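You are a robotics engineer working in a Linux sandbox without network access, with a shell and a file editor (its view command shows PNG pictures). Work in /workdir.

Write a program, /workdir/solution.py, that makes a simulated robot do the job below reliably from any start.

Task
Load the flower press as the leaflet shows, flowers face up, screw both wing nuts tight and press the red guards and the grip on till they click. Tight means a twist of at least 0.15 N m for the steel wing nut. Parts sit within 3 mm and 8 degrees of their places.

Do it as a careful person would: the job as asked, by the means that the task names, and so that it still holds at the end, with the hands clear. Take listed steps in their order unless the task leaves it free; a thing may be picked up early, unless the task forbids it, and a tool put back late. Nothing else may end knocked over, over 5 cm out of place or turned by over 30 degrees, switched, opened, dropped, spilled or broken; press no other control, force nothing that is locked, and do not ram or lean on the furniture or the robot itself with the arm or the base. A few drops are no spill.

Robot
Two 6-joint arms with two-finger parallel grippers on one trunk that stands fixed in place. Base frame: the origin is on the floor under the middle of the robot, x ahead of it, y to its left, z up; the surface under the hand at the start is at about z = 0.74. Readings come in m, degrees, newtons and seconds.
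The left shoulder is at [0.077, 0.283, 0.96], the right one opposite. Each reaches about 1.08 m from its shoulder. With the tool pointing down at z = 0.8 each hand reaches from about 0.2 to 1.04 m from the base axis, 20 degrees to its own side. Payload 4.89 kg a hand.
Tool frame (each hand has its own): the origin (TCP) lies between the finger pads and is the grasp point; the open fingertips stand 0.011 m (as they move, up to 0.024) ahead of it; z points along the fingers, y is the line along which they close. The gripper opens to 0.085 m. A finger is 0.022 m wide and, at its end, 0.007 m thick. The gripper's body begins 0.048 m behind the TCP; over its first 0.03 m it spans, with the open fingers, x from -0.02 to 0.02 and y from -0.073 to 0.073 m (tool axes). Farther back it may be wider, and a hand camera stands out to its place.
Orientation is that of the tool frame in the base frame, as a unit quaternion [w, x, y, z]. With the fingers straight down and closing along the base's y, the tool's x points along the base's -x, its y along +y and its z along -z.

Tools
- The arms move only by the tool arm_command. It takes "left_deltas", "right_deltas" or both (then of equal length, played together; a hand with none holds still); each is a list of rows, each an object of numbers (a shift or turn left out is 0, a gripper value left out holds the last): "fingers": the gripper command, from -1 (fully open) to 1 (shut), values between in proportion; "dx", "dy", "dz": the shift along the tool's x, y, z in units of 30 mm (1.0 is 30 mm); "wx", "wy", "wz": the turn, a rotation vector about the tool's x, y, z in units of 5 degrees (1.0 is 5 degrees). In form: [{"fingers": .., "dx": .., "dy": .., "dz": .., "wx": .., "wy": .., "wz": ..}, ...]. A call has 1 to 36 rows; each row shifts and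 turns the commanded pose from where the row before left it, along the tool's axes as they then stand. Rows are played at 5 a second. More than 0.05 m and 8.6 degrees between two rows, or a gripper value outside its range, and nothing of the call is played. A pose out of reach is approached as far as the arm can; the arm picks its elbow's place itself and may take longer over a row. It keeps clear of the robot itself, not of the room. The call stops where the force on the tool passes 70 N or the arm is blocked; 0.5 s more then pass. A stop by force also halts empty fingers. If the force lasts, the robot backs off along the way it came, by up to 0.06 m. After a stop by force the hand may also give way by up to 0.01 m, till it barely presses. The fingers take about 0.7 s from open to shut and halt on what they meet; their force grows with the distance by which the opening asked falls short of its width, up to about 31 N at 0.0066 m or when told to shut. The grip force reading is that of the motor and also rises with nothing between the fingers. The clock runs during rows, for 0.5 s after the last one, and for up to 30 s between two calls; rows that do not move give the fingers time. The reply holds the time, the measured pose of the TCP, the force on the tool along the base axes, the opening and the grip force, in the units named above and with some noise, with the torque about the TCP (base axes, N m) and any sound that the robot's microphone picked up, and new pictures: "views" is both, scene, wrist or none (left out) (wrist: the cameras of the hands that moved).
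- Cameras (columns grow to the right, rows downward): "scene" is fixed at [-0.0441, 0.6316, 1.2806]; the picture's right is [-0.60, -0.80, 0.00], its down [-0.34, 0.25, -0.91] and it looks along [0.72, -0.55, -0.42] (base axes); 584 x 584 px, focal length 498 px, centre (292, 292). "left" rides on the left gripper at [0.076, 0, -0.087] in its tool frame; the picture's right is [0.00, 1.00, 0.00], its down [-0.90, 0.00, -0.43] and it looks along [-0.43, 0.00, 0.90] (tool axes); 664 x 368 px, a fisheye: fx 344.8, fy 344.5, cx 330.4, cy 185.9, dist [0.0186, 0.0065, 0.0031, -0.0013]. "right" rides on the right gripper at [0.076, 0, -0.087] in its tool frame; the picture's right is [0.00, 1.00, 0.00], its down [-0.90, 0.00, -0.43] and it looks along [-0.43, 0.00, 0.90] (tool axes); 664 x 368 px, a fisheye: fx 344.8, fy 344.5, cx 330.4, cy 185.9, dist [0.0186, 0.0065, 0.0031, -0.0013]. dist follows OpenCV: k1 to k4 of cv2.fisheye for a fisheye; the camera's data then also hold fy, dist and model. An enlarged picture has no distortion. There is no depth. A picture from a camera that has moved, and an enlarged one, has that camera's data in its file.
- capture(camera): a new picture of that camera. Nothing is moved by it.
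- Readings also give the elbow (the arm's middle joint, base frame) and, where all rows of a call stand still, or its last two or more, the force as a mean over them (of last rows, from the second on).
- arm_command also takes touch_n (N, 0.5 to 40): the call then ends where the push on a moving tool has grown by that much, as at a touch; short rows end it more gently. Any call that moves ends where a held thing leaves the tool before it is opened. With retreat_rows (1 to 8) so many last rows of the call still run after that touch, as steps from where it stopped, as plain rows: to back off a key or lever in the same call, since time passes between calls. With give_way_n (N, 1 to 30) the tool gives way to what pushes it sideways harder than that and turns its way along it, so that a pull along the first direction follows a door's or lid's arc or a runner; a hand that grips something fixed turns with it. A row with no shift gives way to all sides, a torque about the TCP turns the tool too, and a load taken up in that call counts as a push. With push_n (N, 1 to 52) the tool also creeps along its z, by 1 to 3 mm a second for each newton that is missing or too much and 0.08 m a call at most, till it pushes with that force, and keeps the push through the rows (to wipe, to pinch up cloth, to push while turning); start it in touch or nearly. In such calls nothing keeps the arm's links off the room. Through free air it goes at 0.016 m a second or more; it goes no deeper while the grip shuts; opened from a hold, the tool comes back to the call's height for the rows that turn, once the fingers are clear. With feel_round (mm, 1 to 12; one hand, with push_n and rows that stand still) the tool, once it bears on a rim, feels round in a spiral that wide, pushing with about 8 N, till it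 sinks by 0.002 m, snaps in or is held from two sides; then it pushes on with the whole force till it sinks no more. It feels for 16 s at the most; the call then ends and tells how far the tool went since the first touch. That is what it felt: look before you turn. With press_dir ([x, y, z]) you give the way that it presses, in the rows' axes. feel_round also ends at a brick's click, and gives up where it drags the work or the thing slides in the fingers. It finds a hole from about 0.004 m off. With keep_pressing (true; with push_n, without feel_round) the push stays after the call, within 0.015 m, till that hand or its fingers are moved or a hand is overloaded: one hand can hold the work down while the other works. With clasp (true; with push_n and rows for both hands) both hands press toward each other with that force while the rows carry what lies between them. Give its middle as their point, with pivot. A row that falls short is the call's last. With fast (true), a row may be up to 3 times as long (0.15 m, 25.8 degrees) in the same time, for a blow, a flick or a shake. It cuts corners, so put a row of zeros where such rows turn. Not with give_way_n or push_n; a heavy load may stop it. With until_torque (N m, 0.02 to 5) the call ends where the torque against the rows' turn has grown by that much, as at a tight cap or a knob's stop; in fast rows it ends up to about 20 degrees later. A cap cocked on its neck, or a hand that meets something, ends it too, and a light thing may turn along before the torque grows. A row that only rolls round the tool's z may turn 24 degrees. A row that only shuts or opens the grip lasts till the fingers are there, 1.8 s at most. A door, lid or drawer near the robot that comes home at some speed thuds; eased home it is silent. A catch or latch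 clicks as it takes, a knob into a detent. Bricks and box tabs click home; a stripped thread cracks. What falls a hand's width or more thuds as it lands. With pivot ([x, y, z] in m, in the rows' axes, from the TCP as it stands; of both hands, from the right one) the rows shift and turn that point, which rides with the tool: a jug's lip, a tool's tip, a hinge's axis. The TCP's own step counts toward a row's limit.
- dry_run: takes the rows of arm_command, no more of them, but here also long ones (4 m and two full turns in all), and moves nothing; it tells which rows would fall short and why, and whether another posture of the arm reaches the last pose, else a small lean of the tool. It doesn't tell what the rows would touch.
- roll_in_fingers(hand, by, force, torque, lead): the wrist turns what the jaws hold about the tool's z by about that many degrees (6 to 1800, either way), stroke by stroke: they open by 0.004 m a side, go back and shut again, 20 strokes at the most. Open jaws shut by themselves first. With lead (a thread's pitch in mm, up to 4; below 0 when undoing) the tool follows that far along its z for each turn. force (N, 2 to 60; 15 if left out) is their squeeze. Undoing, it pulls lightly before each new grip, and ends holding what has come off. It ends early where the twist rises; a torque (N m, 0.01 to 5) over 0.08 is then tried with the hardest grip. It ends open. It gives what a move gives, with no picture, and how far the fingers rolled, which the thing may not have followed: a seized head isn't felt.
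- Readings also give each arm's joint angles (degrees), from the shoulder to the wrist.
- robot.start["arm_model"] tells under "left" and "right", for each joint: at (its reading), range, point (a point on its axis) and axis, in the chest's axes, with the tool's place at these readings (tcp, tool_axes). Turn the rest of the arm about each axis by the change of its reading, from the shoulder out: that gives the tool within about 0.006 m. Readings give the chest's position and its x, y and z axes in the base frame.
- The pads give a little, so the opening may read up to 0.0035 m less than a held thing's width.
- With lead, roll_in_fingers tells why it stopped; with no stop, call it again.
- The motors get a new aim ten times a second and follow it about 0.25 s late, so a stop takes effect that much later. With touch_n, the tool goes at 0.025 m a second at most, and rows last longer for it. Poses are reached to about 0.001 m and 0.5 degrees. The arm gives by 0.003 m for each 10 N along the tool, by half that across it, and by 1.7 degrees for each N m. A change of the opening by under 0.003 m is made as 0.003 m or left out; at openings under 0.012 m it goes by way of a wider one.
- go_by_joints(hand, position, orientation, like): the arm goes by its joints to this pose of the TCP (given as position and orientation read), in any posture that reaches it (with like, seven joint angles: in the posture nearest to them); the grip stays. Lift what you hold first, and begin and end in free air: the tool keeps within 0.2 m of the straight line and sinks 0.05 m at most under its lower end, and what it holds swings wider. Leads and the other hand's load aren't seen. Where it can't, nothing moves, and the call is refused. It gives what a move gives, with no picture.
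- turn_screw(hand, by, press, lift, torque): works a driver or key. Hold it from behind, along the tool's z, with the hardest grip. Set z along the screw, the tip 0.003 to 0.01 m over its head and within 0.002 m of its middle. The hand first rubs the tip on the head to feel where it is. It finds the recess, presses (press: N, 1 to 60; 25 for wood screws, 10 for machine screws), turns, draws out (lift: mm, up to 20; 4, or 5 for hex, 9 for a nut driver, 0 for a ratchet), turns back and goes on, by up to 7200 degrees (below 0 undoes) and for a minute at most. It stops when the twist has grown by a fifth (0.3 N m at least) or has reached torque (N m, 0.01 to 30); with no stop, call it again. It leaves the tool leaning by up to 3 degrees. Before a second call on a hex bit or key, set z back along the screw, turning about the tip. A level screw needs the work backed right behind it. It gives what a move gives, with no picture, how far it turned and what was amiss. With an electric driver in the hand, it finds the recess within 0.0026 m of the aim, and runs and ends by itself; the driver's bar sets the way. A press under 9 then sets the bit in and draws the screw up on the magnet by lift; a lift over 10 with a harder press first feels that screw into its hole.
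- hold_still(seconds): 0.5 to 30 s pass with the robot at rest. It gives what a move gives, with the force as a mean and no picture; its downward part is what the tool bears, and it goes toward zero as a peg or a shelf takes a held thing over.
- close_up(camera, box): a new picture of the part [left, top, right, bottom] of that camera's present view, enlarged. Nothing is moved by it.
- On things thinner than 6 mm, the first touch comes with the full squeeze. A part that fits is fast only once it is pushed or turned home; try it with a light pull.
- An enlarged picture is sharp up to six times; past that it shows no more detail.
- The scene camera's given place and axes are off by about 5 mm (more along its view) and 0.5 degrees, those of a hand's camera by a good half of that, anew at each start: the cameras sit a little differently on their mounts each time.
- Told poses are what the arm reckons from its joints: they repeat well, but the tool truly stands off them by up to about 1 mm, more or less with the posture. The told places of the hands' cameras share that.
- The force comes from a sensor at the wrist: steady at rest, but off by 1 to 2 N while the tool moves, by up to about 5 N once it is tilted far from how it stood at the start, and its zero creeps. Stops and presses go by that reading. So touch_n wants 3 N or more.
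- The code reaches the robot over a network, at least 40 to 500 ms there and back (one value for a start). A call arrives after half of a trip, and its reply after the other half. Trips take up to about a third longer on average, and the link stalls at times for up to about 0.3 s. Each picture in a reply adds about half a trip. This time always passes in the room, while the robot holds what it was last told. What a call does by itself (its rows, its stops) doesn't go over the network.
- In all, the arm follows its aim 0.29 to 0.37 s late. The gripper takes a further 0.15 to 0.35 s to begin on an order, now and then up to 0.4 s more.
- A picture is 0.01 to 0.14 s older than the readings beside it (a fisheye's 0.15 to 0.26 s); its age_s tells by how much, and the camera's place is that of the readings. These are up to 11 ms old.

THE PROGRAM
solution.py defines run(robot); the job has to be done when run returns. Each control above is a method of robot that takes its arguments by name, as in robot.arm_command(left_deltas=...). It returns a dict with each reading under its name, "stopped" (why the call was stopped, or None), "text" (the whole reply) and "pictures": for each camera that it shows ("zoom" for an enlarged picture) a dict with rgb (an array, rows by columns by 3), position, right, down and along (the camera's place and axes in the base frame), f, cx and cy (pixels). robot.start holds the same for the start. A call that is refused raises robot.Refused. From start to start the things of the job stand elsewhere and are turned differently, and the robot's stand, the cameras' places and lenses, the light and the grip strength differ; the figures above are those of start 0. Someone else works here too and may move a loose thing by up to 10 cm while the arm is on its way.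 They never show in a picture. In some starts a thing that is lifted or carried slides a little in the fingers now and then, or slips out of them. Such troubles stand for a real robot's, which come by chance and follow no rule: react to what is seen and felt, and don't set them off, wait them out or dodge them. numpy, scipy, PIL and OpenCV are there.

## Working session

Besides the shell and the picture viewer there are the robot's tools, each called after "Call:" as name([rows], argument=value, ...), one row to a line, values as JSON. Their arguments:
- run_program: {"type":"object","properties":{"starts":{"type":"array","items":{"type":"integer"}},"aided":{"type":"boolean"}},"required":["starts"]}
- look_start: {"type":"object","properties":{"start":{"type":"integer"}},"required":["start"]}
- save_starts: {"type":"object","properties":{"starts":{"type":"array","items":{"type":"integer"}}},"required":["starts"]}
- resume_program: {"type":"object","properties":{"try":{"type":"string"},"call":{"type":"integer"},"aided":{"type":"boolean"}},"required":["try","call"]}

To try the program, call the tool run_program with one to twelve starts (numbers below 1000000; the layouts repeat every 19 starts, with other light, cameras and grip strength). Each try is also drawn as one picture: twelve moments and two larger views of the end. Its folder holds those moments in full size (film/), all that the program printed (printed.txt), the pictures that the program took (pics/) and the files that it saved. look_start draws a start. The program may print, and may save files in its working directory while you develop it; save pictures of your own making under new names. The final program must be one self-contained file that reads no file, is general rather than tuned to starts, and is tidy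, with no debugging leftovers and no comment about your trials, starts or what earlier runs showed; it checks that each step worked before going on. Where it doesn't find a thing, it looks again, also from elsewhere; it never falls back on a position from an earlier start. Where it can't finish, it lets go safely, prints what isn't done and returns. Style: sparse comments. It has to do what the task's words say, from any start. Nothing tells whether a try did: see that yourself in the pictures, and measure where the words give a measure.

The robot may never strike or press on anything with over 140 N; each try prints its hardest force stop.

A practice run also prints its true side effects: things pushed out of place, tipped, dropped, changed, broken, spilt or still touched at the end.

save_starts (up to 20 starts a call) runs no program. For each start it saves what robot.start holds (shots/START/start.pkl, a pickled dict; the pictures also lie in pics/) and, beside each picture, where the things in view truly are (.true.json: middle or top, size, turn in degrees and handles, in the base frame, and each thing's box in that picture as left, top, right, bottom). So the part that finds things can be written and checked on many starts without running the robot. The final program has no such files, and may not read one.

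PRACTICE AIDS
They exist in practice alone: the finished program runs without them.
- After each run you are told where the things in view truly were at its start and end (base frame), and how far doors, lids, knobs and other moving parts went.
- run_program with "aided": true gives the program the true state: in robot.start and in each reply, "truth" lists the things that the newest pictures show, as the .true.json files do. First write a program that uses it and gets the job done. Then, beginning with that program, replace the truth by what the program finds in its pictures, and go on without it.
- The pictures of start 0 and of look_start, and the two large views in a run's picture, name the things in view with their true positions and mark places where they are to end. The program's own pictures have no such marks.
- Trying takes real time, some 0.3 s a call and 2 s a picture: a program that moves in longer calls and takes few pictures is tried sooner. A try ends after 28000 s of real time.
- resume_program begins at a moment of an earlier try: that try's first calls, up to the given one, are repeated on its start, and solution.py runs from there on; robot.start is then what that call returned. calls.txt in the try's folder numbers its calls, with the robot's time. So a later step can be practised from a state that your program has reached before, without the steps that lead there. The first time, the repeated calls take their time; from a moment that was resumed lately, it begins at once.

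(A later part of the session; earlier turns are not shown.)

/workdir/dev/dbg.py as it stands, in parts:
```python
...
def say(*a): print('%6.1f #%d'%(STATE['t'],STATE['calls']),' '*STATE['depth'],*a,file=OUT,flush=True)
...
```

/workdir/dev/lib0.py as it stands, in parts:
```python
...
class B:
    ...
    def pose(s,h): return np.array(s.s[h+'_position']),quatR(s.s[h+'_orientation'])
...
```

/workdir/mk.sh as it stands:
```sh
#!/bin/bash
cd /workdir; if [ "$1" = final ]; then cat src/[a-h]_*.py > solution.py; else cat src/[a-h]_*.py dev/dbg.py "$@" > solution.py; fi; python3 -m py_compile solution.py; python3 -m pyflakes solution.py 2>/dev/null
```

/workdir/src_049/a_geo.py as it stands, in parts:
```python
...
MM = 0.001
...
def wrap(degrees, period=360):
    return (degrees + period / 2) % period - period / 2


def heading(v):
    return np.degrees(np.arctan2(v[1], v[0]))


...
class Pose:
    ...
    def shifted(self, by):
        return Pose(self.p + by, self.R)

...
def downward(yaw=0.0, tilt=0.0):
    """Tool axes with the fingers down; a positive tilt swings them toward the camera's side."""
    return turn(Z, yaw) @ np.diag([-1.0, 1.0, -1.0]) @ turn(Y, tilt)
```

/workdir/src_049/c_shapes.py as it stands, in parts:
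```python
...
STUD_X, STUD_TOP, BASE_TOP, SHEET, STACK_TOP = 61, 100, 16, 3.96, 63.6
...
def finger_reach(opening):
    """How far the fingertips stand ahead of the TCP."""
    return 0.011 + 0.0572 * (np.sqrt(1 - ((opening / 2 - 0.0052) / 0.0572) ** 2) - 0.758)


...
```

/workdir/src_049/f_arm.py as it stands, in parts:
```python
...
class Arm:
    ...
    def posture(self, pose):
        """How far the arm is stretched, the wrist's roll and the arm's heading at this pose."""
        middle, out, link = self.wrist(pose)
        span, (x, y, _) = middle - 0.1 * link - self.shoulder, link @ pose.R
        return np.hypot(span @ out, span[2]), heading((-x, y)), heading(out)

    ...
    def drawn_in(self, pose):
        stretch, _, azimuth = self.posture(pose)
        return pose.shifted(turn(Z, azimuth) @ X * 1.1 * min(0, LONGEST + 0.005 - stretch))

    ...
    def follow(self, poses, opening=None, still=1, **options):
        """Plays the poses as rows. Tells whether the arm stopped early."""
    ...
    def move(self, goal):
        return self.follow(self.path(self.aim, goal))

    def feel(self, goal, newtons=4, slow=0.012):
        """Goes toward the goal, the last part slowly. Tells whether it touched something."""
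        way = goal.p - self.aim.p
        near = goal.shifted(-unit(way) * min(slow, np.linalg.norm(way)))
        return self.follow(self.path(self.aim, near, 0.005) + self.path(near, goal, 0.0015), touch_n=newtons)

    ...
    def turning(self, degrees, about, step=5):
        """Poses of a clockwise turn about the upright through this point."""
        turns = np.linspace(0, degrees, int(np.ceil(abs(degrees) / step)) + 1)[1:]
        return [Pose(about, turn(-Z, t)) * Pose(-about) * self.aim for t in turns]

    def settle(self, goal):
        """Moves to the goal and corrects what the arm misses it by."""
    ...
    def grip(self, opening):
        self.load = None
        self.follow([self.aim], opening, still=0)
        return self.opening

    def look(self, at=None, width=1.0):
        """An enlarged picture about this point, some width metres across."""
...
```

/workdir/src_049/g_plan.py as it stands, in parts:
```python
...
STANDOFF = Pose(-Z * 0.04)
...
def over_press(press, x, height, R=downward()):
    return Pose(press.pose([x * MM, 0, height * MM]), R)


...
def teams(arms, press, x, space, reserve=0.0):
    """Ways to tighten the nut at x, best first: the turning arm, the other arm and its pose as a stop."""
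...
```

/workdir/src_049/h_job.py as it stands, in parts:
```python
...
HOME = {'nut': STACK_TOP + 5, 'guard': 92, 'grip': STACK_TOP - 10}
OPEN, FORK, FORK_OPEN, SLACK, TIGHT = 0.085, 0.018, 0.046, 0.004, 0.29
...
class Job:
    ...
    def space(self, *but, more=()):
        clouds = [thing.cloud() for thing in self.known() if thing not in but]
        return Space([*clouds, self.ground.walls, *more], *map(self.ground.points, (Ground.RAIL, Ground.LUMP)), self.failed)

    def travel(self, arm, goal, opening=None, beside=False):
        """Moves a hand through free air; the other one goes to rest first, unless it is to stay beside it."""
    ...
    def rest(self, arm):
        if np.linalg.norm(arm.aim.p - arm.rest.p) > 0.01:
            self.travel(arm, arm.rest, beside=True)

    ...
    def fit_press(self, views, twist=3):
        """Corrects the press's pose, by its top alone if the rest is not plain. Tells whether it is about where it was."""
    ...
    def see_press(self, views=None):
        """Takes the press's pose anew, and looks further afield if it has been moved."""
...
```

Call:
run_program(starts=[1,3,16,18,4,10], aided=true)

```text
start 1: the program ran to its end; ended at 1767 s after 780 calls; force stops 0; side effects: none; picture: runs/049_start1/film.png
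truly, at the start (base frame, m): flower press base middle [0.796, 0.019, 0.79], turned -13.0 degrees; corrugated divider middle [0.797, 0.131, 0.752], turned -2.0 degrees; flower blotter middle [0.78, -0.36, 0.752], turned -3.0 degrees; corrugated divider middle [0.794, 0.22, 0.752], turned 0.0 degrees; flower blotter middle [0.766, -0.188, 0.752], turned -13.0 degrees; corrugated divider middle [0.766, 0.283, 0.752], turned 0.0 degrees; flower blotter middle [0.762, -0.279, 0.752], turned 2.0 degrees; corrugated divider middle [0.762, 0.359, 0.752], turned -3.0 degrees; flower blotter middle [0.779, -0.46, 0.752], turned 21.0 degrees; corrugated divider middle [0.8, 0.449, 0.752], turned -11.0 degrees; flower press top middle [0.879, -0.143, 0.752], turned -42.0 degrees; thick washer middle [0.629, 0.331, 0.747], turned -90.0 degrees; thick washer middle [0.643, 0.437, 0.749], turned -85.0 degrees; steel wing nut middle [0.647, -0.176, 0.747], turned 57.0 degrees; steel wing nut middle [0.647, -0.42, 0.747], turned -74.0 degrees; stud guard middle [0.766, -0.07, 0.748], turned -129.0 degrees
truly, at the end (base frame, m): flower press base middle [0.786, 0.037, 0.79], turned -19.0 degrees; corrugated divider middle [0.786, 0.037, 0.758], turned -19.0 degrees; flower blotter middle [0.787, 0.037, 0.762], turned -19.0 degrees; corrugated divider middle [0.787, 0.037, 0.782], turned -18.0 degrees; flower blotter middle [0.787, 0.038, 0.77], turned -19.0 degrees; corrugated divider middle [0.787, 0.037, 0.79], turned -19.0 degrees; flower blotter middle [0.787, 0.038, 0.778], turned -19.0 degrees; corrugated divider middle [0.787, 0.037, 0.766], turned -19.0 degrees; flower blotter middle [0.786, 0.037, 0.786], turned -19.0 degrees; corrugated divider middle [0.786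, 0.038, 0.774], turned -19.0 degrees; flower press top middle [0.785, 0.037, 0.798], turned -18.0 degrees; thick washer middle [0.844, 0.018, 0.806], turned -15.0 degrees; thick washer middle [0.729, 0.057, 0.806], turned 155.0 degrees; steel wing nut middle [0.844, 0.018, 0.817], turned -112.0 degrees; steel wing nut middle [0.729, 0.057, 0.817], turned 92.0 degrees; stud guard middle [0.844, 0.018, 0.84], turned -117.0 degrees
Trying again: something is in the way of the fingers at the divider.
END t=1767 calls=780 pics=197 real=2498 mem=314 left=0 snaps=3

start 3: the program ran to its end; ended at 1831 s after 759 calls; force stops 0; side effects: none; picture: runs/049_start3/film.png
truly, at the start (base frame, m): flower press base middle [0.682, 0.045, 0.79], turned 84.0 degrees; corrugated divider middle [0.694, 0.183, 0.752], turned 6.0 degrees; flower blotter middle [0.673, -0.314, 0.752], turned 1.0 degrees; corrugated divider middle [0.68, 0.262, 0.752], turned 1.0 degrees; flower blotter middle [0.704, -0.162, 0.752], turned 1.0 degrees; corrugated divider middle [0.752, 0.338, 0.749], turned 4.0 degrees; flower blotter middle [0.698, -0.23, 0.752], turned 4.0 degrees; corrugated divider middle [0.68, 0.41, 0.752], turned -1.0 degrees; flower blotter middle [0.684, -0.406, 0.752], turned 15.0 degrees; corrugated divider middle [0.676, 0.533, 0.748], turned 7.0 degrees; flower press top middle [0.804, 0.042, 0.746], turned 94.0 degrees; thick washer middle [0.544, 0.401, 0.75], turned -92.0 degrees; thick washer middle [0.51, 0.483, 0.742], turned -92.0 degrees; steel wing nut middle [0.61, 0.019, 0.747], turned -62.0 degrees; steel wing nut middle [0.559, -0.168, 0.747], turned -34.0 degrees; stud guard middle [0.576, 0.277, 0.748], turned -76.0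 degrees
truly, at the end (base frame, m): flower press base middle [0.684, 0.048, 0.79], turned 80.0 degrees; corrugated divider middle [0.683, 0.049, 0.758], turned -99.0 degrees; flower blotter middle [0.684, 0.049, 0.762], turned 80.0 degrees; corrugated divider middle [0.683, 0.049, 0.766], turned -100.0 degrees; flower blotter middle [0.684, 0.048, 0.77], turned 80.0 degrees; corrugated divider middle [0.684, 0.049, 0.782], turned -100.0 degrees; flower blotter middle [0.684, 0.048, 0.778], turned 80.0 degrees; corrugated divider middle [0.684, 0.047, 0.774], turned -99.0 degrees; flower blotter middle [0.685, 0.048, 0.786], turned 81.0 degrees; corrugated divider middle [0.684, 0.048, 0.79], turned -99.0 degrees; flower press top middle [0.684, 0.049, 0.798], turned 81.0 degrees; thick washer middle [0.674, -0.012, 0.806], turned 166.0 degrees; thick washer middle [0.694, 0.108, 0.806], turned -130.0 degrees; steel wing nut middle [0.673, -0.012, 0.818], turned -122.0 degrees; steel wing nut middle [0.694, 0.108, 0.817], turned 57.0 degrees; stud guard middle [0.694, 0.108, 0.84], turned -87.0 degrees
Trying again: the divider slipped out.
Trying again: something is in the way of the fingers at the divider.
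END t=1831 calls=759 pics=197 real=2827 mem=315 left=0 snaps=3

start 16: the program ran to its end; ended at 2741 s after 973 calls; force stops 0; side effects: none; picture: runs/049_start16/film.png
truly, at the start (base frame, m): flower press base middle [0.736, 0.006, 0.79], turned 157.0 degrees; corrugated divider middle [0.73, 0.137, 0.752], turned 6.0 degrees; flower blotter middle [0.723, -0.366, 0.752], turned -1.0 degrees; corrugated divider middle [0.73, 0.212, 0.752], turned 1.0 degrees; flower blotter middle [0.73, -0.212, 0.752], turned -1.0 degrees; corrugated divider middle [0.727, 0.281, 0.752], turned 1.0 degrees; flower blotter middle [0.707, -0.278, 0.752], turned 2.0 degrees; corrugated divider middle [0.733, 0.356, 0.752], turned -4.0 degrees; flower blotter middle [0.669, -0.455, 0.75], turned 1.0 degrees; corrugated divider middle [0.81, 0.463, 0.747], turned -30.0 degrees; flower press top middle [0.715, -0.155, 0.756], turned 179.0 degrees; thick washer middle [0.597, 0.354, 0.75], turned -88.0 degrees; thick washer middle [0.595, 0.4, 0.75], turned -90.0 degrees; steel wing nut middle [0.617, -0.224, 0.747], turned 165.0 degrees; steel wing nut middle [0.553, -0.196, 0.747], turned 19.0 degrees; stud guard middle [0.558, 0.296, 0.748], turned -51.0 degrees
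truly, at the end (base frame, m): flower press base middle [0.744, 0.013, 0.79], turned 147.0 degrees; corrugated divider middle [0.744, 0.014, 0.758], turned -34.0 degrees; flower blotter middle [0.742, 0.013, 0.762], turned -33.0 degrees; corrugated divider middle [0.744, 0.013, 0.766], turned -33.0 degrees; flower blotter middle [0.743, 0.013, 0.77], turned -33.0 degrees; corrugated divider middle [0.742, 0.014, 0.774], turned -34.0 degrees; flower blotter middle [0.744, 0.013, 0.778], turned -33.0 degrees; corrugated divider middle [0.743, 0.014, 0.782], turned -33.0 degrees; flower blotter middle [0.744, 0.013, 0.786], turned -33.0 degrees; corrugated divider middle [0.744, 0.014, 0.79], turned -33.0 degrees; flower press top middle [0.743, 0.013, 0.798], turned -33.0 degrees; thick washer middle [0.794, -0.02, 0.806], turned -64.0 degrees; thick washer middle [0.693, 0.047, 0.806], turned 176.0 degrees; steel wing nut middle [0.794, -0.02, 0.818], turned -80.0 degrees; steel wing nut middle [0.693, 0.047, 0.817], turned -131.0 degrees; stud guard middle [0.794, -0.02, 0.84], turned -63.0 degrees
Trying again: the divider slipped out.
Trying again: the top slipped out.
Trying again: something is in the way of the fingers at the purple.
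Trying again: something is in the way of the fingers at the purple.
Trying again: the top is not where it was.
Trying again: the top slipped out.
Trying again: the nut slipped out.
Trying again: the fingers did not close on the nut.
Trying again: the nut is not where it was.
Trying again: the fingers slip on the nut.
END t=2740 calls=973 pics=267 real=3397 mem=317 left=0 snaps=3

start 18: the program ran to its end; ended at 1773 s after 741 calls; force stops 0; side effects: none; picture: runs/049_start18/film.png
truly, at the start (base frame, m): flower press base middle [0.735, 0.05, 0.79], turned -138.0 degrees; corrugated divider middle [0.766, 0.188, 0.749], turned -1.0 degrees; flower blotter middle [0.68, -0.31, 0.752], turned -3.0 degrees; corrugated divider middle [0.655, 0.265, 0.752], turned 2.0 degrees; flower blotter middle [0.67, -0.156, 0.752], turned 6.0 degrees; corrugated divider middle [0.686, 0.34, 0.752], turned 2.0 degrees; flower blotter middle [0.669, -0.237, 0.752], turned -1.0 degrees; corrugated divider middle [0.699, 0.413, 0.752], turned 2.0 degrees; flower blotter middle [0.679, -0.401, 0.752], turned 10.0 degrees; corrugated divider middle [0.704, 0.502, 0.752], turned -16.0 degrees; flower press top middle [0.665, -0.079, 0.756], turned -1.0 degrees; thick washer middle [0.553, 0.327, 0.742], turned -91.0 degrees; thick washer middle [0.545, 0.466, 0.75], turned -95.0 degrees; steel wing nut middle [0.567, 0.121, 0.747], turned -108.0 degrees; steel wing nut middle [0.566, -0.325, 0.747], turned 44.0 degrees; stud guard middle [0.578, 0.382, 0.748], turned -154.0 degrees
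truly, at the end (base frame, m): flower press base middle [0.741, 0.048, 0.79], turned -141.0 degrees; corrugated divider middle [0.741, 0.047, 0.758], turned 39.0 degrees; flower blotter middle [0.743, 0.047, 0.762], turned 39.0 degrees; corrugated divider middle [0.742, 0.047, 0.766], turned 39.0 degrees; flower blotter middle [0.741, 0.048, 0.77], turned 39.0 degrees; corrugated divider middle [0.741, 0.047, 0.774], turned 39.0 degrees; flower blotter middle [0.742, 0.048, 0.778], turned 40.0 degrees; corrugated divider middle [0.741, 0.047, 0.782], turned 39.0 degrees; flower blotter middle [0.742, 0.047, 0.786], turned 39.0 degrees; corrugated divider middle [0.742, 0.048, 0.79], turned 40.0 degrees; flower press top middle [0.74, 0.047, 0.798], turned 40.0 degrees; thick washer middle [0.695, 0.008, 0.806], turned -80.0 degrees; thick washer middle [0.789, 0.086, 0.806], turned 166.0 degrees; steel wing nut middle [0.694, 0.009, 0.817], turned 67.0 degrees; steel wing nut middle [0.788, 0.086, 0.817], turned 61.0 degrees; stud guard middle [0.788, 0.086, 0.84], turned 170.0 degrees
END t=1773 calls=741 pics=187 real=2764 mem=320 left=0 snaps=3

start 4: the program ran to its end; ended at 1956 s after 800 calls; force stops 0; side effects: none; picture: runs/049_start4/film.png
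truly, at the start (base frame, m): flower press base middle [0.84, -0.022, 0.79], turned 22.0 degrees; corrugated divider middle [0.85, 0.082, 0.752], turned 6.0 degrees; flower blotter middle [0.845, -0.412, 0.752], turned -4.0 degrees; corrugated divider middle [0.844, 0.153, 0.752], turned -1.0 degrees; flower blotter middle [0.842, -0.267, 0.752], turned 1.0 degrees; corrugated divider middle [0.841, 0.239, 0.752], turned -1.0 degrees; flower blotter middle [0.822, -0.338, 0.752], turned 2.0 degrees; corrugated divider middle [0.83, 0.31, 0.752], turned -1.0 degrees; flower blotter middle [0.819, -0.485, 0.752], turned 0.0 degrees; corrugated divider middle [0.921, 0.424, 0.748], turned -3.0 degrees; flower press top middle [0.805, -0.194, 0.756], turned -6.0 degrees; thick washer middle [0.676, 0.311, 0.742], turned -89.0 degrees; thick washer middle [0.661, 0.366, 0.742], turned -90.0 degrees; steel wing nut middle [0.753, -0.12, 0.747], turned -142.0 degrees; steel wing nut middle [0.713, -0.377, 0.747], turned 80.0 degrees; stud guard middle [0.845, -0.132, 0.748], turned 58.0 degrees
truly, at the end (base frame, m): flower press base middle [0.779, 0.014, 0.79], turned -16.0 degrees; corrugated divider middle [0.779, 0.015, 0.758], turned -15.0 degrees; flower blotter middle [0.778, 0.014, 0.762], turned -15.0 degrees; corrugated divider middle [0.779, 0.013, 0.766], turned -16.0 degrees; flower blotter middle [0.777, 0.014, 0.77], turned -16.0 degrees; corrugated divider middle [0.778, 0.014, 0.774], turned -16.0 degrees; flower blotter middle [0.777, 0.014, 0.778], turned -16.0 degrees; corrugated divider middle [0.779, 0.014, 0.782], turned -15.0 degrees; flower blotter middle [0.778, 0.014, 0.786], turned -15.0 degrees; corrugated divider middle [0.778,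 0.014, 0.79], turned -16.0 degrees; flower press top middle [0.778, 0.015, 0.798], turned -15.0 degrees; thick washer middle [0.837, -0.001, 0.806], turned -120.0 degrees; thick washer middle [0.72, 0.031, 0.806], turned -135.0 degrees; steel wing nut middle [0.72, 0.031, 0.817], turned -62.0 degrees; steel wing nut middle [0.838, -0.002, 0.817], turned -83.0 degrees; stud guard middle [0.72, 0.031, 0.84], turned 87.0 degrees
Trying again: something is in the way of the fingers at the divider.
Trying again: something is in the way of the fingers at the divider.
Trying again: something is in the way of the fingers at the pink.
Trying again: something is in the way of the fingers at the washer.
END t=1956 calls=800 pics=199 real=3029 mem=313 left=0 snaps=3

start 10: the program ran to its end; ended at 1973 s after 865 calls; force stops 0; side effects: none; picture: runs/049_start10/film.png
truly, at the start (base frame, m): flower press base middle [0.896, 0.042, 0.79], turned 155.0 degrees; corrugated divider middle [0.952, 0.208, 0.742], turned 2.0 degrees; flower blotter middle [0.825, -0.261, 0.752], turned 1.0 degrees; corrugated divider middle [0.728, 0.208, 0.748], turned -4.0 degrees; flower blotter middle [0.838, -0.12, 0.752], turned 2.0 degrees; corrugated divider middle [0.812, 0.371, 0.752], turned -2.0 degrees; flower blotter middle [0.91, -0.197, 0.749], turned 0.0 degrees; corrugated divider middle [0.847, 0.442, 0.752], turned 2.0 degrees; flower blotter middle [0.886, -0.371, 0.75], turned -9.0 degrees; corrugated divider middle [0.837, 0.514, 0.752], turned -6.0 degrees; flower press top middle [0.883, -0.06, 0.755], turned -180.0 degrees; thick washer middle [0.668, 0.355, 0.742], turned -104.0 degrees; thick washer middle [0.695, 0.5, 0.75], turned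 -90.0 degrees; steel wing nut middle [0.689, -0.267, 0.747], turned -164.0 degrees; steel wing nut middle [0.751, -0.415, 0.747], turned -69.0 degrees; stud guard middle [0.845, 0.18, 0.748], turned 170.0 degrees
truly, at the end (base frame, m): flower press base middle [0.817, 0.054, 0.79], turned -168.0 degrees; corrugated divider middle [0.817, 0.054, 0.782], turned 12.0 degrees; flower blotter middle [0.818, 0.054, 0.762], turned 12.0 degrees; corrugated divider middle [0.817, 0.054, 0.758], turned 12.0 degrees; flower blotter middle [0.816, 0.053, 0.77], turned 12.0 degrees; corrugated divider middle [0.816, 0.053, 0.766], turned 12.0 degrees; flower blotter middle [0.818, 0.053, 0.778], turned 12.0 degrees; corrugated divider middle [0.818, 0.053, 0.774], turned 12.0 degrees; flower blotter middle [0.818, 0.053, 0.786], turned 12.0 degrees; corrugated divider middle [0.818, 0.055, 0.79], turned 12.0 degrees; flower press top middle [0.818, 0.054, 0.798], turned -167.0 degrees; thick washer middle [0.877, 0.067, 0.806], turned -137.0 degrees; thick washer middle [0.758, 0.04, 0.806], turned 147.0 degrees; steel wing nut middle [0.877, 0.066, 0.817], turned -121.0 degrees; steel wing nut middle [0.758, 0.041, 0.817], turned 95.0 degrees; stud guard middle [0.877, 0.066, 0.84], turned 169.0 degrees
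Trying again: something is in the way of the fingers at the yellow.
Trying again: something is in the way of the fingers at the yellow.
Trying again: something is in the way of the fingers at the divider.
Trying again: the press is not where it was.
Trying again: something is in the way of the fingers at the purple.
Trying again: something is in the way of the fingers at the purple.
Trying again: the fingers slip on the nut.
END t=1973 calls=865 pics=223 real=2863 mem=314 left=0 snaps=3
```

```bash
cd /workdir; rm -rf src_049; cp -r src src_049; for r in runs/049_*; do echo $r; grep "until_torque.*stopped" $r/log.txt | sed -E 's/.*(until_torque.: [0-9.]+).*F (\[[^]]*\]) M (\[[^]]*\]) w ([0-9.]+) stopped in row ([0-9]+) \([a-z ]*\): (.{20}).*/   \2 \3 \4 row \5 \6/'; done; grep -v " ~ " runs/049_start16/log.txt | grep -v until_torque | cut -c1-175 | sed -n 28,400p | grep -E "load [a-z]+@|!|take|release|look_for|inspect|clear|drag|shove|detour|set_down" | head -130
```

```text
runs/049_start1
   [-2.8, -2.4, -0.1] [-0.02, -0.06, 0.45] 0.0202 row 18 the torque grew by t
   [1.9, 3.4, 0.9] [0.04, -0.07, 0.35] 0.0194 row 14 the torque grew by t
runs/049_start10
   [2.0, -1.5, 0.2] [-0.24, -0.08, 0.5] 0.0195 row 12 the torque grew by t
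   [-0.5, 1.3, 0.6] [-0.17, -0.08, 0.03] 0.0185 row 8 the torque grew by t
   [0.0, 2.1, 1.4] [-0.14, 0.08, 0.18] 0.0169 row 11 the torque grew by t
   [-0.7, 0.4, 0.9] [-0.06, -0.11, 0.04] 0.0237 row 2 the torque grew by t
   [-0.4, 2.9, 1.6] [0.06, -0.12, 0.34] 0.0195 row 6 the torque grew by t
runs/049_start16
   [-2.4, -0.7, 0.0] [-0.01, 0.0, 0.42] 0.0195 row 10 the torque grew by t
   [0.0, 0.2, 0.6] [0.16, -0.04, 0.15] 0.0167 row 11 the torque grew by t
   [1.0, 0.5, 1.0] [0.07, -0.08, 0.16] 0.017 row 2 the torque grew by t
   [0.9, 0.5, 1.1] [0.15, -0.01, 0.25] 0.0183 row 3 the torque grew by t
   [1.8, -0.1, 0.6] [0.18, -0.03, 0.28] 0.0208 row 2 the held thing left 
   [2.3, 0.3, 1.0] [0.2, -0.03, 0.29] 0.0201 row 14 the torque grew by t
   [4.4, 1.5, 1.1] [0.27, -0.1, 0.71] 0.0177 row 2 the torque grew by t
runs/049_start18
   [-0.1, 0.4, 0.2] [0.06, 0.08, 0.19] 0.0168 row 15 the torque grew by t
   [1.0, -0.4, -0.8] [0.07, 0.13, 0.04] 0.0204 row 2 the torque grew by t
   [-4.2, 0.8, 0.6] [0.14, 0.19, 0.46] 0.0197 row 3 the torque grew by t
   [1.9, -3.7, -0.1] [0.08, -0.09, 0.44] 0.0233 row 15 the torque grew by t
runs/049_start3
   [-2.5, 1.5, 0.1] [0.01, 0.05, 0.39] 0.0195 row 18 the torque grew by t
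   [-1.1, 0.3, -1.4] [-0.02, -0.13, -0.02] 0.0208 row 11 the torque grew by t
   [2.7, -3.3, -0.8] [0.09, -0.1, 0.39] 0.0192 row 4 the torque grew by t
runs/049_start4
   [-0.1, 0.9, 0.2] [-0.06, -0.08, 0.02] 0.0163 row 9 the torque grew by t
   [2.0, 2.4, 0.4] [0.03, -0.1, 0.39] 0.0192 row 4 the torque grew by t
   [0.5, 0.7, 0.0] [-0.09, 0.04, 0.04] 0.0207 row 10 the torque grew by t
   [-1.4, -1.3, 0.9] [-0.03, 0.04, 0.47] 0.0199 row 4 the torque grew by t
 260.9 #93  > load divider@0,16
 275.4 #97   = inspect True divider(729.8 136.1 750.1 y5.6 t0.4) q0.84
 275.4 #97   > take divider(729.8 136.1 750.1 y5.6 t0.4) q0.84 Move[left c0.9 d9.5 drop9 to(734.3 6.8 757.3 y-23.3 t0.2)]
 290.6 #103   ! put_on Trouble('the divider slipped out')
 290.6 #103  ! load Trouble('the divider slipped out')
 292.5 #104  > load divider@0,16
 301.8 #109   > look_for_lost
 365.1 #121     = inspect True divider(730.0 135.4 750.3 y5.5 t0.5) q0.84
 377.9 #125   = inspect True divider(730.0 135.3 750.5 y5.5 t0.4) q0.84
 377.9 #125   > take divider(730.0 135.3 750.5 y5.5 t0.4) q0.84 Move[left c0.9 d9.5 drop9 to(735.6 5.7 756.2 y-23.1 t0.0)]
 409.8 #139    = release divider(735.3 6.7 765.2 y-23.0 t0.4) q0.84 rel (0.2 -0.6 25.2 y-179.9 t0.4) tool (745.3 2.4 780.1 y-23 t0.5)
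 409.8 #139  > load divider@0,16
 419.0 #144  > load pink@0,20
 434.3 #149   = inspect True pink(722.2 -365.4 750.6 y-1.2 t0.2) q0.88
 434.3 #149   > take pink(722.2 -365.4 750.6 y-1.2 t0.2) q0.88 Move[right c0.7 d9.5 drop9 to(735.4 5.7 760.4 y-23.1 t0.0)]
 469.2 #164    = release pink(734.0 7.3 768.3 y-23.2 t0.4) q0.88 rel (0.5 -0.4 28.2 y179.9 t0.4) tool (743.2 3.5 783.5 y-23 t0.5)
 469.2 #164  > load pink@0,20
 479.1 #169  > load divider@0,24
 497.0 #174   = inspect True divider(730.0 211.4 749.9 y0.9 t0.3) q0.85
 497.0 #174   > take divider(730.0 211.4 749.9 y0.9 t0.3) q0.85 Move[left c0.9 d9.5 drop9 to(734.4 7.1 764.5 y-23.2 t0.0)]
 528.0 #187    = release divider(735.3 6.3 772.4 y-23.0 t0.1) q0.85 rel (0.3 -0.4 32.6 y-179.8 t0.1) tool (744.4 2.5 787.2 y-23 t0.0)
 528.0 #187  > load divider@0,24
 537.2 #192  > load yellow@0,28
 553.0 #197   = inspect True yellow(728.7 -211.7 751.0 y-1.0 t0.3) q0.82
 553.0 #197   = detour None
 553.0 #197   > clear_round yellow(728.7 -211.7 751.0 y-1.0 t0.3) q0.82
 567.4 #201    = inspect True top(713.8 -154.7 750.4 y-1.0 t0.8) q0.85
 567.4 #201    > take top(713.8 -154.7 750.4 y-1.0 t0.8) q0.85 Move[right c4.8 d2.7 drop0 to(863.5 -214.7 740.0 y90.0 t0.0)]
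 581.3 #206    > set_down right 
 584.0 #207    ! set_down Trouble('the top slipped out')
 584.0 #207   ! clear_round Trouble('the top slipped out')
 584.0 #207  ! load Trouble('the top slipped out')
 586.3 #208  > load yellow@0,28
 586.3 #208   > look_for_lost
 648.9 #221     = inspect True top(741.9 -165.7 752.6 y15.1 t3.7) q0.84
 659.3 #225   = inspect True yellow(728.4 -212.2 750.7 y-1.3 t0.6) q0.73
 659.3 #225   = detour None
 659.3 #225   > clear_round yellow(728.4 -212.2 750.7 y-1.3 t0.6) q0.73
 673.3 #229    = inspect True top(741.9 -165.8 752.7 y15.2 t4.5) q0.84
 673.3 #229    > take top(741.9 -165.8 752.7 y15.2 t4.5) q0.84 Move[right c2.6 d6.0 drop1 to(862.0 -210.4 740.0 y90.0 t0.0)]
 687.5 #234    > set_down right 
 699.4 #239     = release top(862.0 -209.2 740.4 y90.5 t0.1) q0.84 rel (-200.7 148.2 0.6 y-66.4 t0.1) tool (861.9 -200.1 762.4 y91 t0.4)
 699.4 #239    = set_down top(862.0 -209.2 740.4 y90.5 t0.1) q0.84
 699.4 #239   = clear_round True
 699.4 #239  > load yellow@0,28
 710.1 #244   = inspect True yellow(728.4 -212.0 750.8 y-1.2 t0.3) q0.88
 710.1 #244   > take yellow(728.4 -212.0 750.8 y-1.2 t0.3) q0.88 Move[right c1.7 d3.2 drop3 to(735.5 5.8 767.6 y-23.1 t0.0)]
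 744.1 #259    = release yellow(734.1 6.8 771.7 y-23.3 t0.3) q0.88 rel (0.1 0.3 31.5 y179.8 t0.3) tool (742.8 3.3 793.0 y-23 t0.1)
 744.1 #259  > load yellow@0,28
 753.9 #264  > load divider@0,32
 773.7 #270   = inspect True divider(727.1 281.0 749.9 y0.9 t0.4) q0.86
 773.7 #270   > take divider(727.1 281.0 749.9 y0.9 t0.4) q0.86 Move[left c0.9 d9.5 drop9 to(734.4 7.2 772.5 y-23.2 t0.0)]
 806.1 #284    = release divider(733.9 5.7 780.4 y-23.5 t0.3) q0.86 rel (1.2 0.5 40.6 y179.8 t0.3) tool (743.1 1.7 796.7 y-23 t4.1)
 806.1 #284  > load divider@0,32
 815.4 #289  > load blue@0,36
 831.0 #294   = inspect True blue(705.3 -277.8 750.8 y1.9 t0.1) q0.90
 831.0 #294   > take blue(705.3 -277.8 750.8 y1.9 t0.1) q0.90 Move[right c0.7 d9.5 drop9 to(735.2 5.8 775.6 y-23.2 t0.0)]
 863.5 #308    = release blue(734.4 7.0 785.0 y-23.3 t0.3) q0.90 rel (-0.2 0.1 44.9 y179.9 t0.3) tool (743.7 3.1 799.6 y-23 t0.6)
 863.5 #308  > load blue@0,36
 873.4 #313  > load divider@0,40
 889.6 #318   = inspect True divider(732.7 356.3 749.9 y176.0 t0.4) q0.87
 889.6 #318   > take divider(732.7 356.3 749.9 y176.0 t0.4) q0.87 Move[left c0.9 d9.5 drop9 to(734.1 7.0 780.4 y156.8 t0.0)]
 922.8 #332    = release divider(734.1 6.5 788.9 y156.8 t0.3) q0.87 rel (1.0 -0.4 49.1 y0.1 t0.3) tool (743.6 2.6 803.5 y-23 t0.4)
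 922.8 #332  > load divider@0,40
 932.0 #337  > load purple@0,44
 946.9 #342   = inspect True purple(668.2 -454.5 749.0 y1.0 t6.4) q0.89
 946.9 #342   > take purple(668.2 -454.5 749.0 y1.0 t6.4) q0.89 Move[right c1.2 d9.5 drop9 to(734.8 5.8 783.9 y-23.2 t0.0)]
 959.9 #347   ! take Trouble('something is in the way of the fingers at the purple')
 959.9 #347  ! load Trouble('something is in the way of the fingers at the purple')
 959.9 #347  > load purple@0,44
 969.3 #352   = inspect True purple(668.1 -454.3 749.3 y1.0 t6.3) q0.90
 969.3 #352   > take purple(668.1 -454.3 749.3 y1.0 t6.3) q0.90 Move[right c1.3 d9.5 drop9 to(734.8 5.8 783.9 y-23.2 t0.0)]
 982.3 #357   ! take Trouble('something is in the way of the fingers at the purple')
 982.3 #357  ! load Trouble('something is in the way of the fingers at the purple')
 982.3 #357  > load purple@0,44
 991.8 #362   = inspect True purple(668.0 -454.4 748.9 y1.1 t6.4) q0.90
 991.8 #362   > take purple(668.0 -454.4 748.9 y1.1 t6.4) q0.90 Move[right c1.4 d9.5 drop9 to(734.8 5.8 783.9 y-23.2 t0.0)]
1029.0 #378    = release purple(734.4 6.8 793.5 y-23.0 t0.2) q0.90 rel (-0.4 0.3 53.6 y-179.9 t0.2) tool (725.4 10.4 808.6 y-23 t0.4)
1029.0 #378  > load purple@0,44
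1038.9 #383  > load divider@0,48
1054.6 #388   = inspect True divider(810.0 462.4 745.8 y149.6 t13.8) q0.88
1054.6 #388   > take divider(810.0 462.4 745.8 y149.6 t13.8) q0.88 Move[left c2.2 d0.8 drop0 to(734.2 7.0 788.1 y156.9 t0.0)]
1091.3 #403    = release divider(735.4 6.0 788.2 y156.8 t0.3) q0.88 rel (-0.0 -0.6 48.4 y0.0 t0.3) tool (744.2 2.2 811.0 y-23 t0.2)
1091.3 #403  > load divider@0,48
1100.5 #408  > load top@0,52
1116.9 #413   = inspect True top(862.6 -209.8 740.4 y90.6 t0.6) q0.84
1116.9 #413   > take top(862.6 -209.8 740.4 y90.6 t0.6) q0.84 Move[right c0.6 d6.0 drop1 to(735.1 5.6 792.0 y-23.2 t0.0)]
1125.5 #416   ! take Trouble('the top is not where it was')
1125.5 #416  ! load Trouble('the top is not where it was')
1125.5 #416  > load top@0,52
1137.0 #421   = inspect False top(874.7 -222.1 751.3 y92.0 t22.6) q0.32
1137.0 #421   > look_for_lost
1177.0 #433     = inspect True top(873.8 -302.9 740.3 y90.5 t0.4) q0.83
1187.6 #437   = inspect True top(873.8 -302.9 740.6 y90.4 t1.4) q0.83
1187.6 #437   > take top(873.8 -302.9 740.6 y90.4 t1.4) q0.83 Move[right c0.6 d6.0 drop1 to(735.1 5.6 792.0 y156.8 t0.0)]
1204.9 #444   ! put_on Trouble('the top slipped out')
1204.9 #444  ! load Trouble('the top slipped out')
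1206.9 #445  > load top@0,52
1217.5 #450   > look_for_lost
1280.6 #462     = inspect True top(816.4 -222.6 746.0 y108.6 t7.7) q0.83
1291.3 #466   = inspect True top(816.5 -222.7 746.2 y108.6 t8.1) q0.81
1291.3 #466   > take top(816.5 -222.7 746.2 y108.6 t8.1) q0.81 Move[right c1.0 d6.0 drop1 to(734.2 7.0 792.0 y156.8 t0.0)]
1324.3 #481    = release top(734.1 7.1 795.6 y156.8 t0.2) q0.81 rel (0.0 0.1 55.5 y0.0 t0.2) tool (743.3 3.4 816.1 y-23 t1.1)
1324.3 #481  > load top@0,52
1334.4 #486  > load washer@-61,64
1351.8 #491   = inspect True washer(597.1 354.0 748.3 y0.0 t0.5) q0.80
1351.8 #491   > take washer(597.1 354.0 748.3 y0.0 t0.5) q0.80 Move[left c0.6 d5.5 drop5 to(790.1 -17.1 804.1 y36.9 t0.0)]
1385.7 #505    = release washer(790.7 -17.9 808.0 y36.8 t0.2) q0.80 rel (-61.3 -0.1 68.2 y-119.9 t0.2) tool (791.3 -17.8 830.9 y-23 t1.0)
1385.7 #505  > load washer@-61,64
1395.0 #510  > load washer@61,64
1405.9 #514   = inspect True washer(595.0 399.6 748.3 y-0.4 t1.0) q0.80
1405.9 #514   > take washer(595.0 399.6 748.3 y-0.4 t1.0) q0.80 Move[left c0.5 d5.5 drop5 to(678.9 30.1 803.8 y-83.2 t0.0)]
1439.6 #530    = release washer(679.7 29.8 807.8 y-83.4 t0.1) q0.80 rel (61.2 -0.0 67.8 y119.8 t0.1) tool (680.9 28.8 830.3 y-23 t1.6)
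1439.6 #530  > load washer@61,64
1448.9 #535  > load nut@-61,76
1464.5 #540   = inspect True nut(613.2 -232.5 747.4 y164.8 t89.1) q0.71
1464.5 #540   = detour Move[right c2.2 d7.0 drop0 to(632.8 -94.0 741.4 y120.0 t11.1)]
1464.5 #540   > take nut(613.2 -232.5 747.4 y164.8 t89.1) q0.71 Move[right c2.2 d7.0 drop0 to(632.8 -94.0 741.4 y120.0 t11.1)]
1481.9 #546   > set_down right 
1494.5 #551    = release nut(633.8 -94.5 742.0 y119.7 t10.9) q0.71 rel (54.2 132.6 2.0 y-37.0 t10.9) tool (621.7 -101.2 766.0 y30 t43.0)
1494.5 #551   = set_down nut(633.8 -94.5 742.0 y119.7 t10.9) q0.71
1494.5 #551  > load nut@-61,76
1504.4 #556   = inspect True nut(632.7 -95.0 740.7 y120.5 t1.1) q0.70
1504.4 #556   > take nut(632.7 -95.0 740.7 y120.5 t1.1) q0.70 Move[right c0.1 d7.0 drop0 to(791.9 -18.2 816.0 y126.8 t0.0)]
1544.6 #573    = release nut(790.7 -16.4 815.7 y-53.4 t0.3) q0.70 rel (-61.2 -0.1 75.7 y149.8 t0.3) tool (789.8 -17.0 842.9 y-143 t1.2)
1544.6 #573  > load nut@-61,76
1834.2 #650  > load nut@61,76
1851.6 #656   = inspect True nut(549.0 -187.3 747.5 y19.5 t90.2) q0.75
1851.6 #656   = detour Move[right c2.2 d7.0 drop0 to(631.0 -94.0 741.5 y120.0 t12.2)]
1851.6 #656   > take nut(549.0 -187.3 747.5 y19.5 t90.2) q0.75 Move[right c2.2 d7.0 drop0 to(631.0 -94.0 741.5 y120.0 t12.2)]
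```

View /workdir/runs/049_start16/film.png

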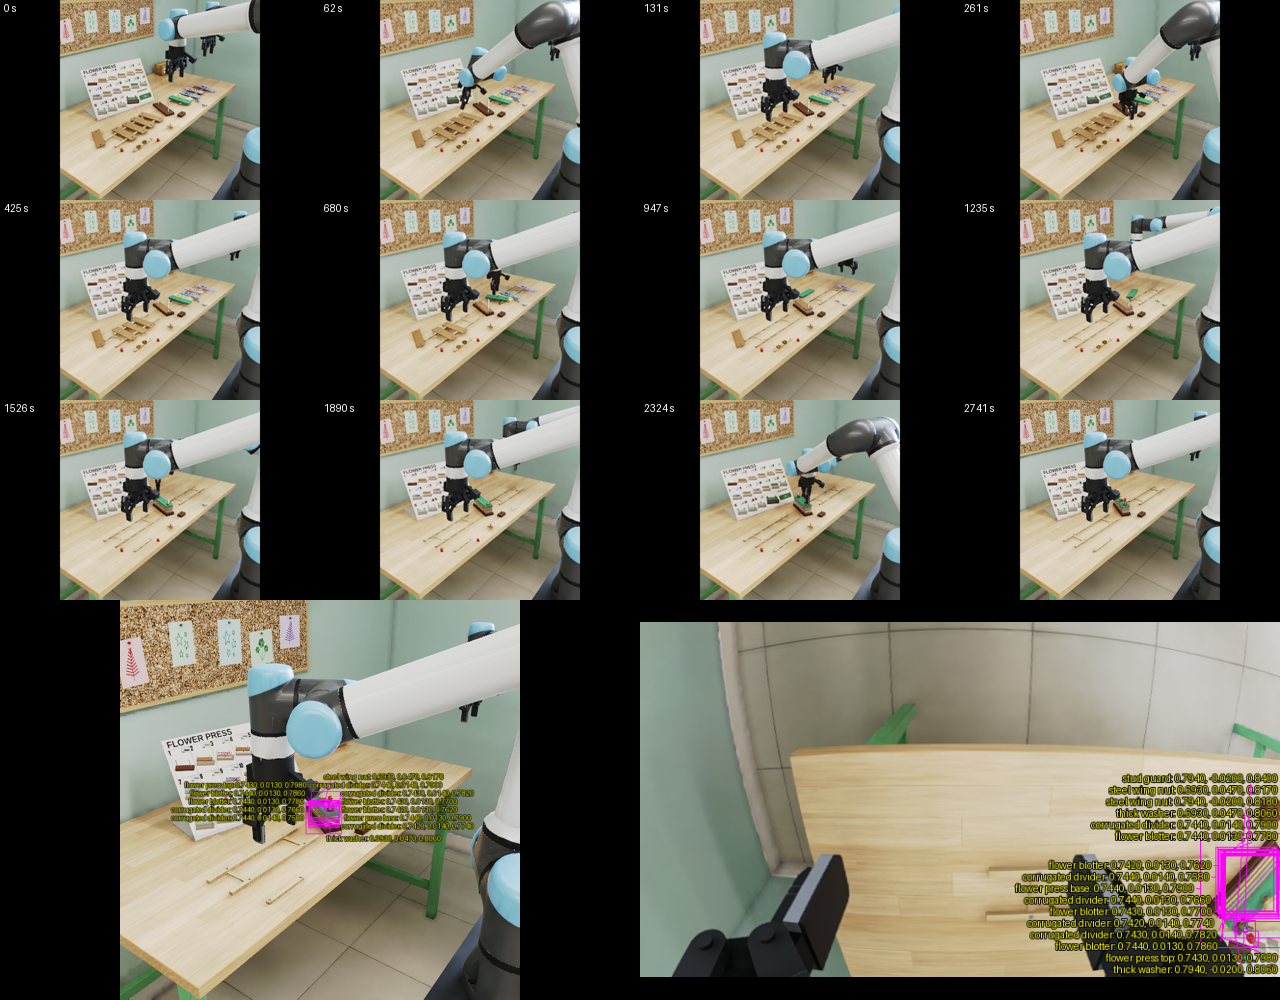

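```bash
cd /workdir; cat > dev/loosen.py <<'E'


_do=Job.do
def _measure(self,x):
    global stop_poses
    old=stop_poses; M=np.diag([1.,-1,1])
    stop_poses=lambda end:[(c,Pose(M@p.p,M@p.R@M)) for c,p in old(end)]
    try: options=list(teams(self.arms,self.press,x,self.space(self.press)))
    finally: stop_poses=old
    if not options: print('no team for',x); return
    worker,helper,stop=options[0]
    nut=[p for p in self.parts if p.kind=='nut' and p.step.x==x][0]
    wings=heading((self.press.pose*nut.pose).R[:,0])
    forks=[over_press(self.press,x,HOME['nut']+4.4+finger_reach(FORK)/MM,downward(wings+d)) for d in range(0,360,10) if abs(wrap(d-90,180))<=10]
    fork=min(forks,key=lambda pose:abs(worker.posture(pose)[1]-40))
    self.travel(helper,stop*STANDOFF,0.0); helper.feel(stop); helper.feel(helper.aim.shifted(self.press.pose.R[:,1]*np.sign(x)*SLACK))
    try:
        self.travel(worker,worker.drawn_in(fork.shifted(Z*0.05)),0.03,beside=True)
        before=self.press.pose([x*MM,0,0]); self.fit_press([worker.look()]); fork=fork.shifted(self.press.pose([x*MM,0,0])-before)
        if worker.feel(fork.shifted(Z*MM)): print('fork blocked',x); return
        worker.settle(fork); worker.grip(FORK); zero=worker.moment[2]; out=[]
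        worker.follow(worker.turning(-25,fork.p,3))
        for i in range(50):
            worker.follow(worker.turning(-1.5,fork.p,1.5)); out.append(worker.moment[2]-zero)
            if min(out)<-.12 and min(out[-5:])>-.06 or out[-1]<-1: break
        say('LOOSEN',x,np.array(out)); print('breakaway at',x,'%.2f'%-min(out),'last %.2f'%-out[-1])
    finally:
        worker.grip(0.03); worker.move(worker.aim.shifted(Z*.05)); helper.move(stop*STANDOFF); self.rest(worker)
def _ddo(self):
    _do(self); print('JOB DONE',STATE['t'])
    for x in (-STUD_X,STUD_X):
        try: self.see_press(); _measure(self,x)
        except Trouble as e: print('measure failed',e)
Job.do=_ddo
E
grep -n "forks = " -A2 src/h_job.py; ./mk.sh dev/loosen.py
```

```text
602:        forks = [over_press(self.press, step.x, HOME['nut'] + 4.4 + finger_reach(FORK) / MM, downward(wings + d))
603-                 for d in range(0, 360, 10) if abs(wrap(d, 180)) <= 20]
604-        fork = min(forks, key=lambda pose: abs(worker.posture(pose)[1] + 90))
```

```bash
cd /workdir; sed -i 's/abs(wrap(d-90,180))<=10/abs(wrap(d,180))<=5/' dev/loosen.py; ./mk.sh dev/loosen.py
```

```text
(no output)
```

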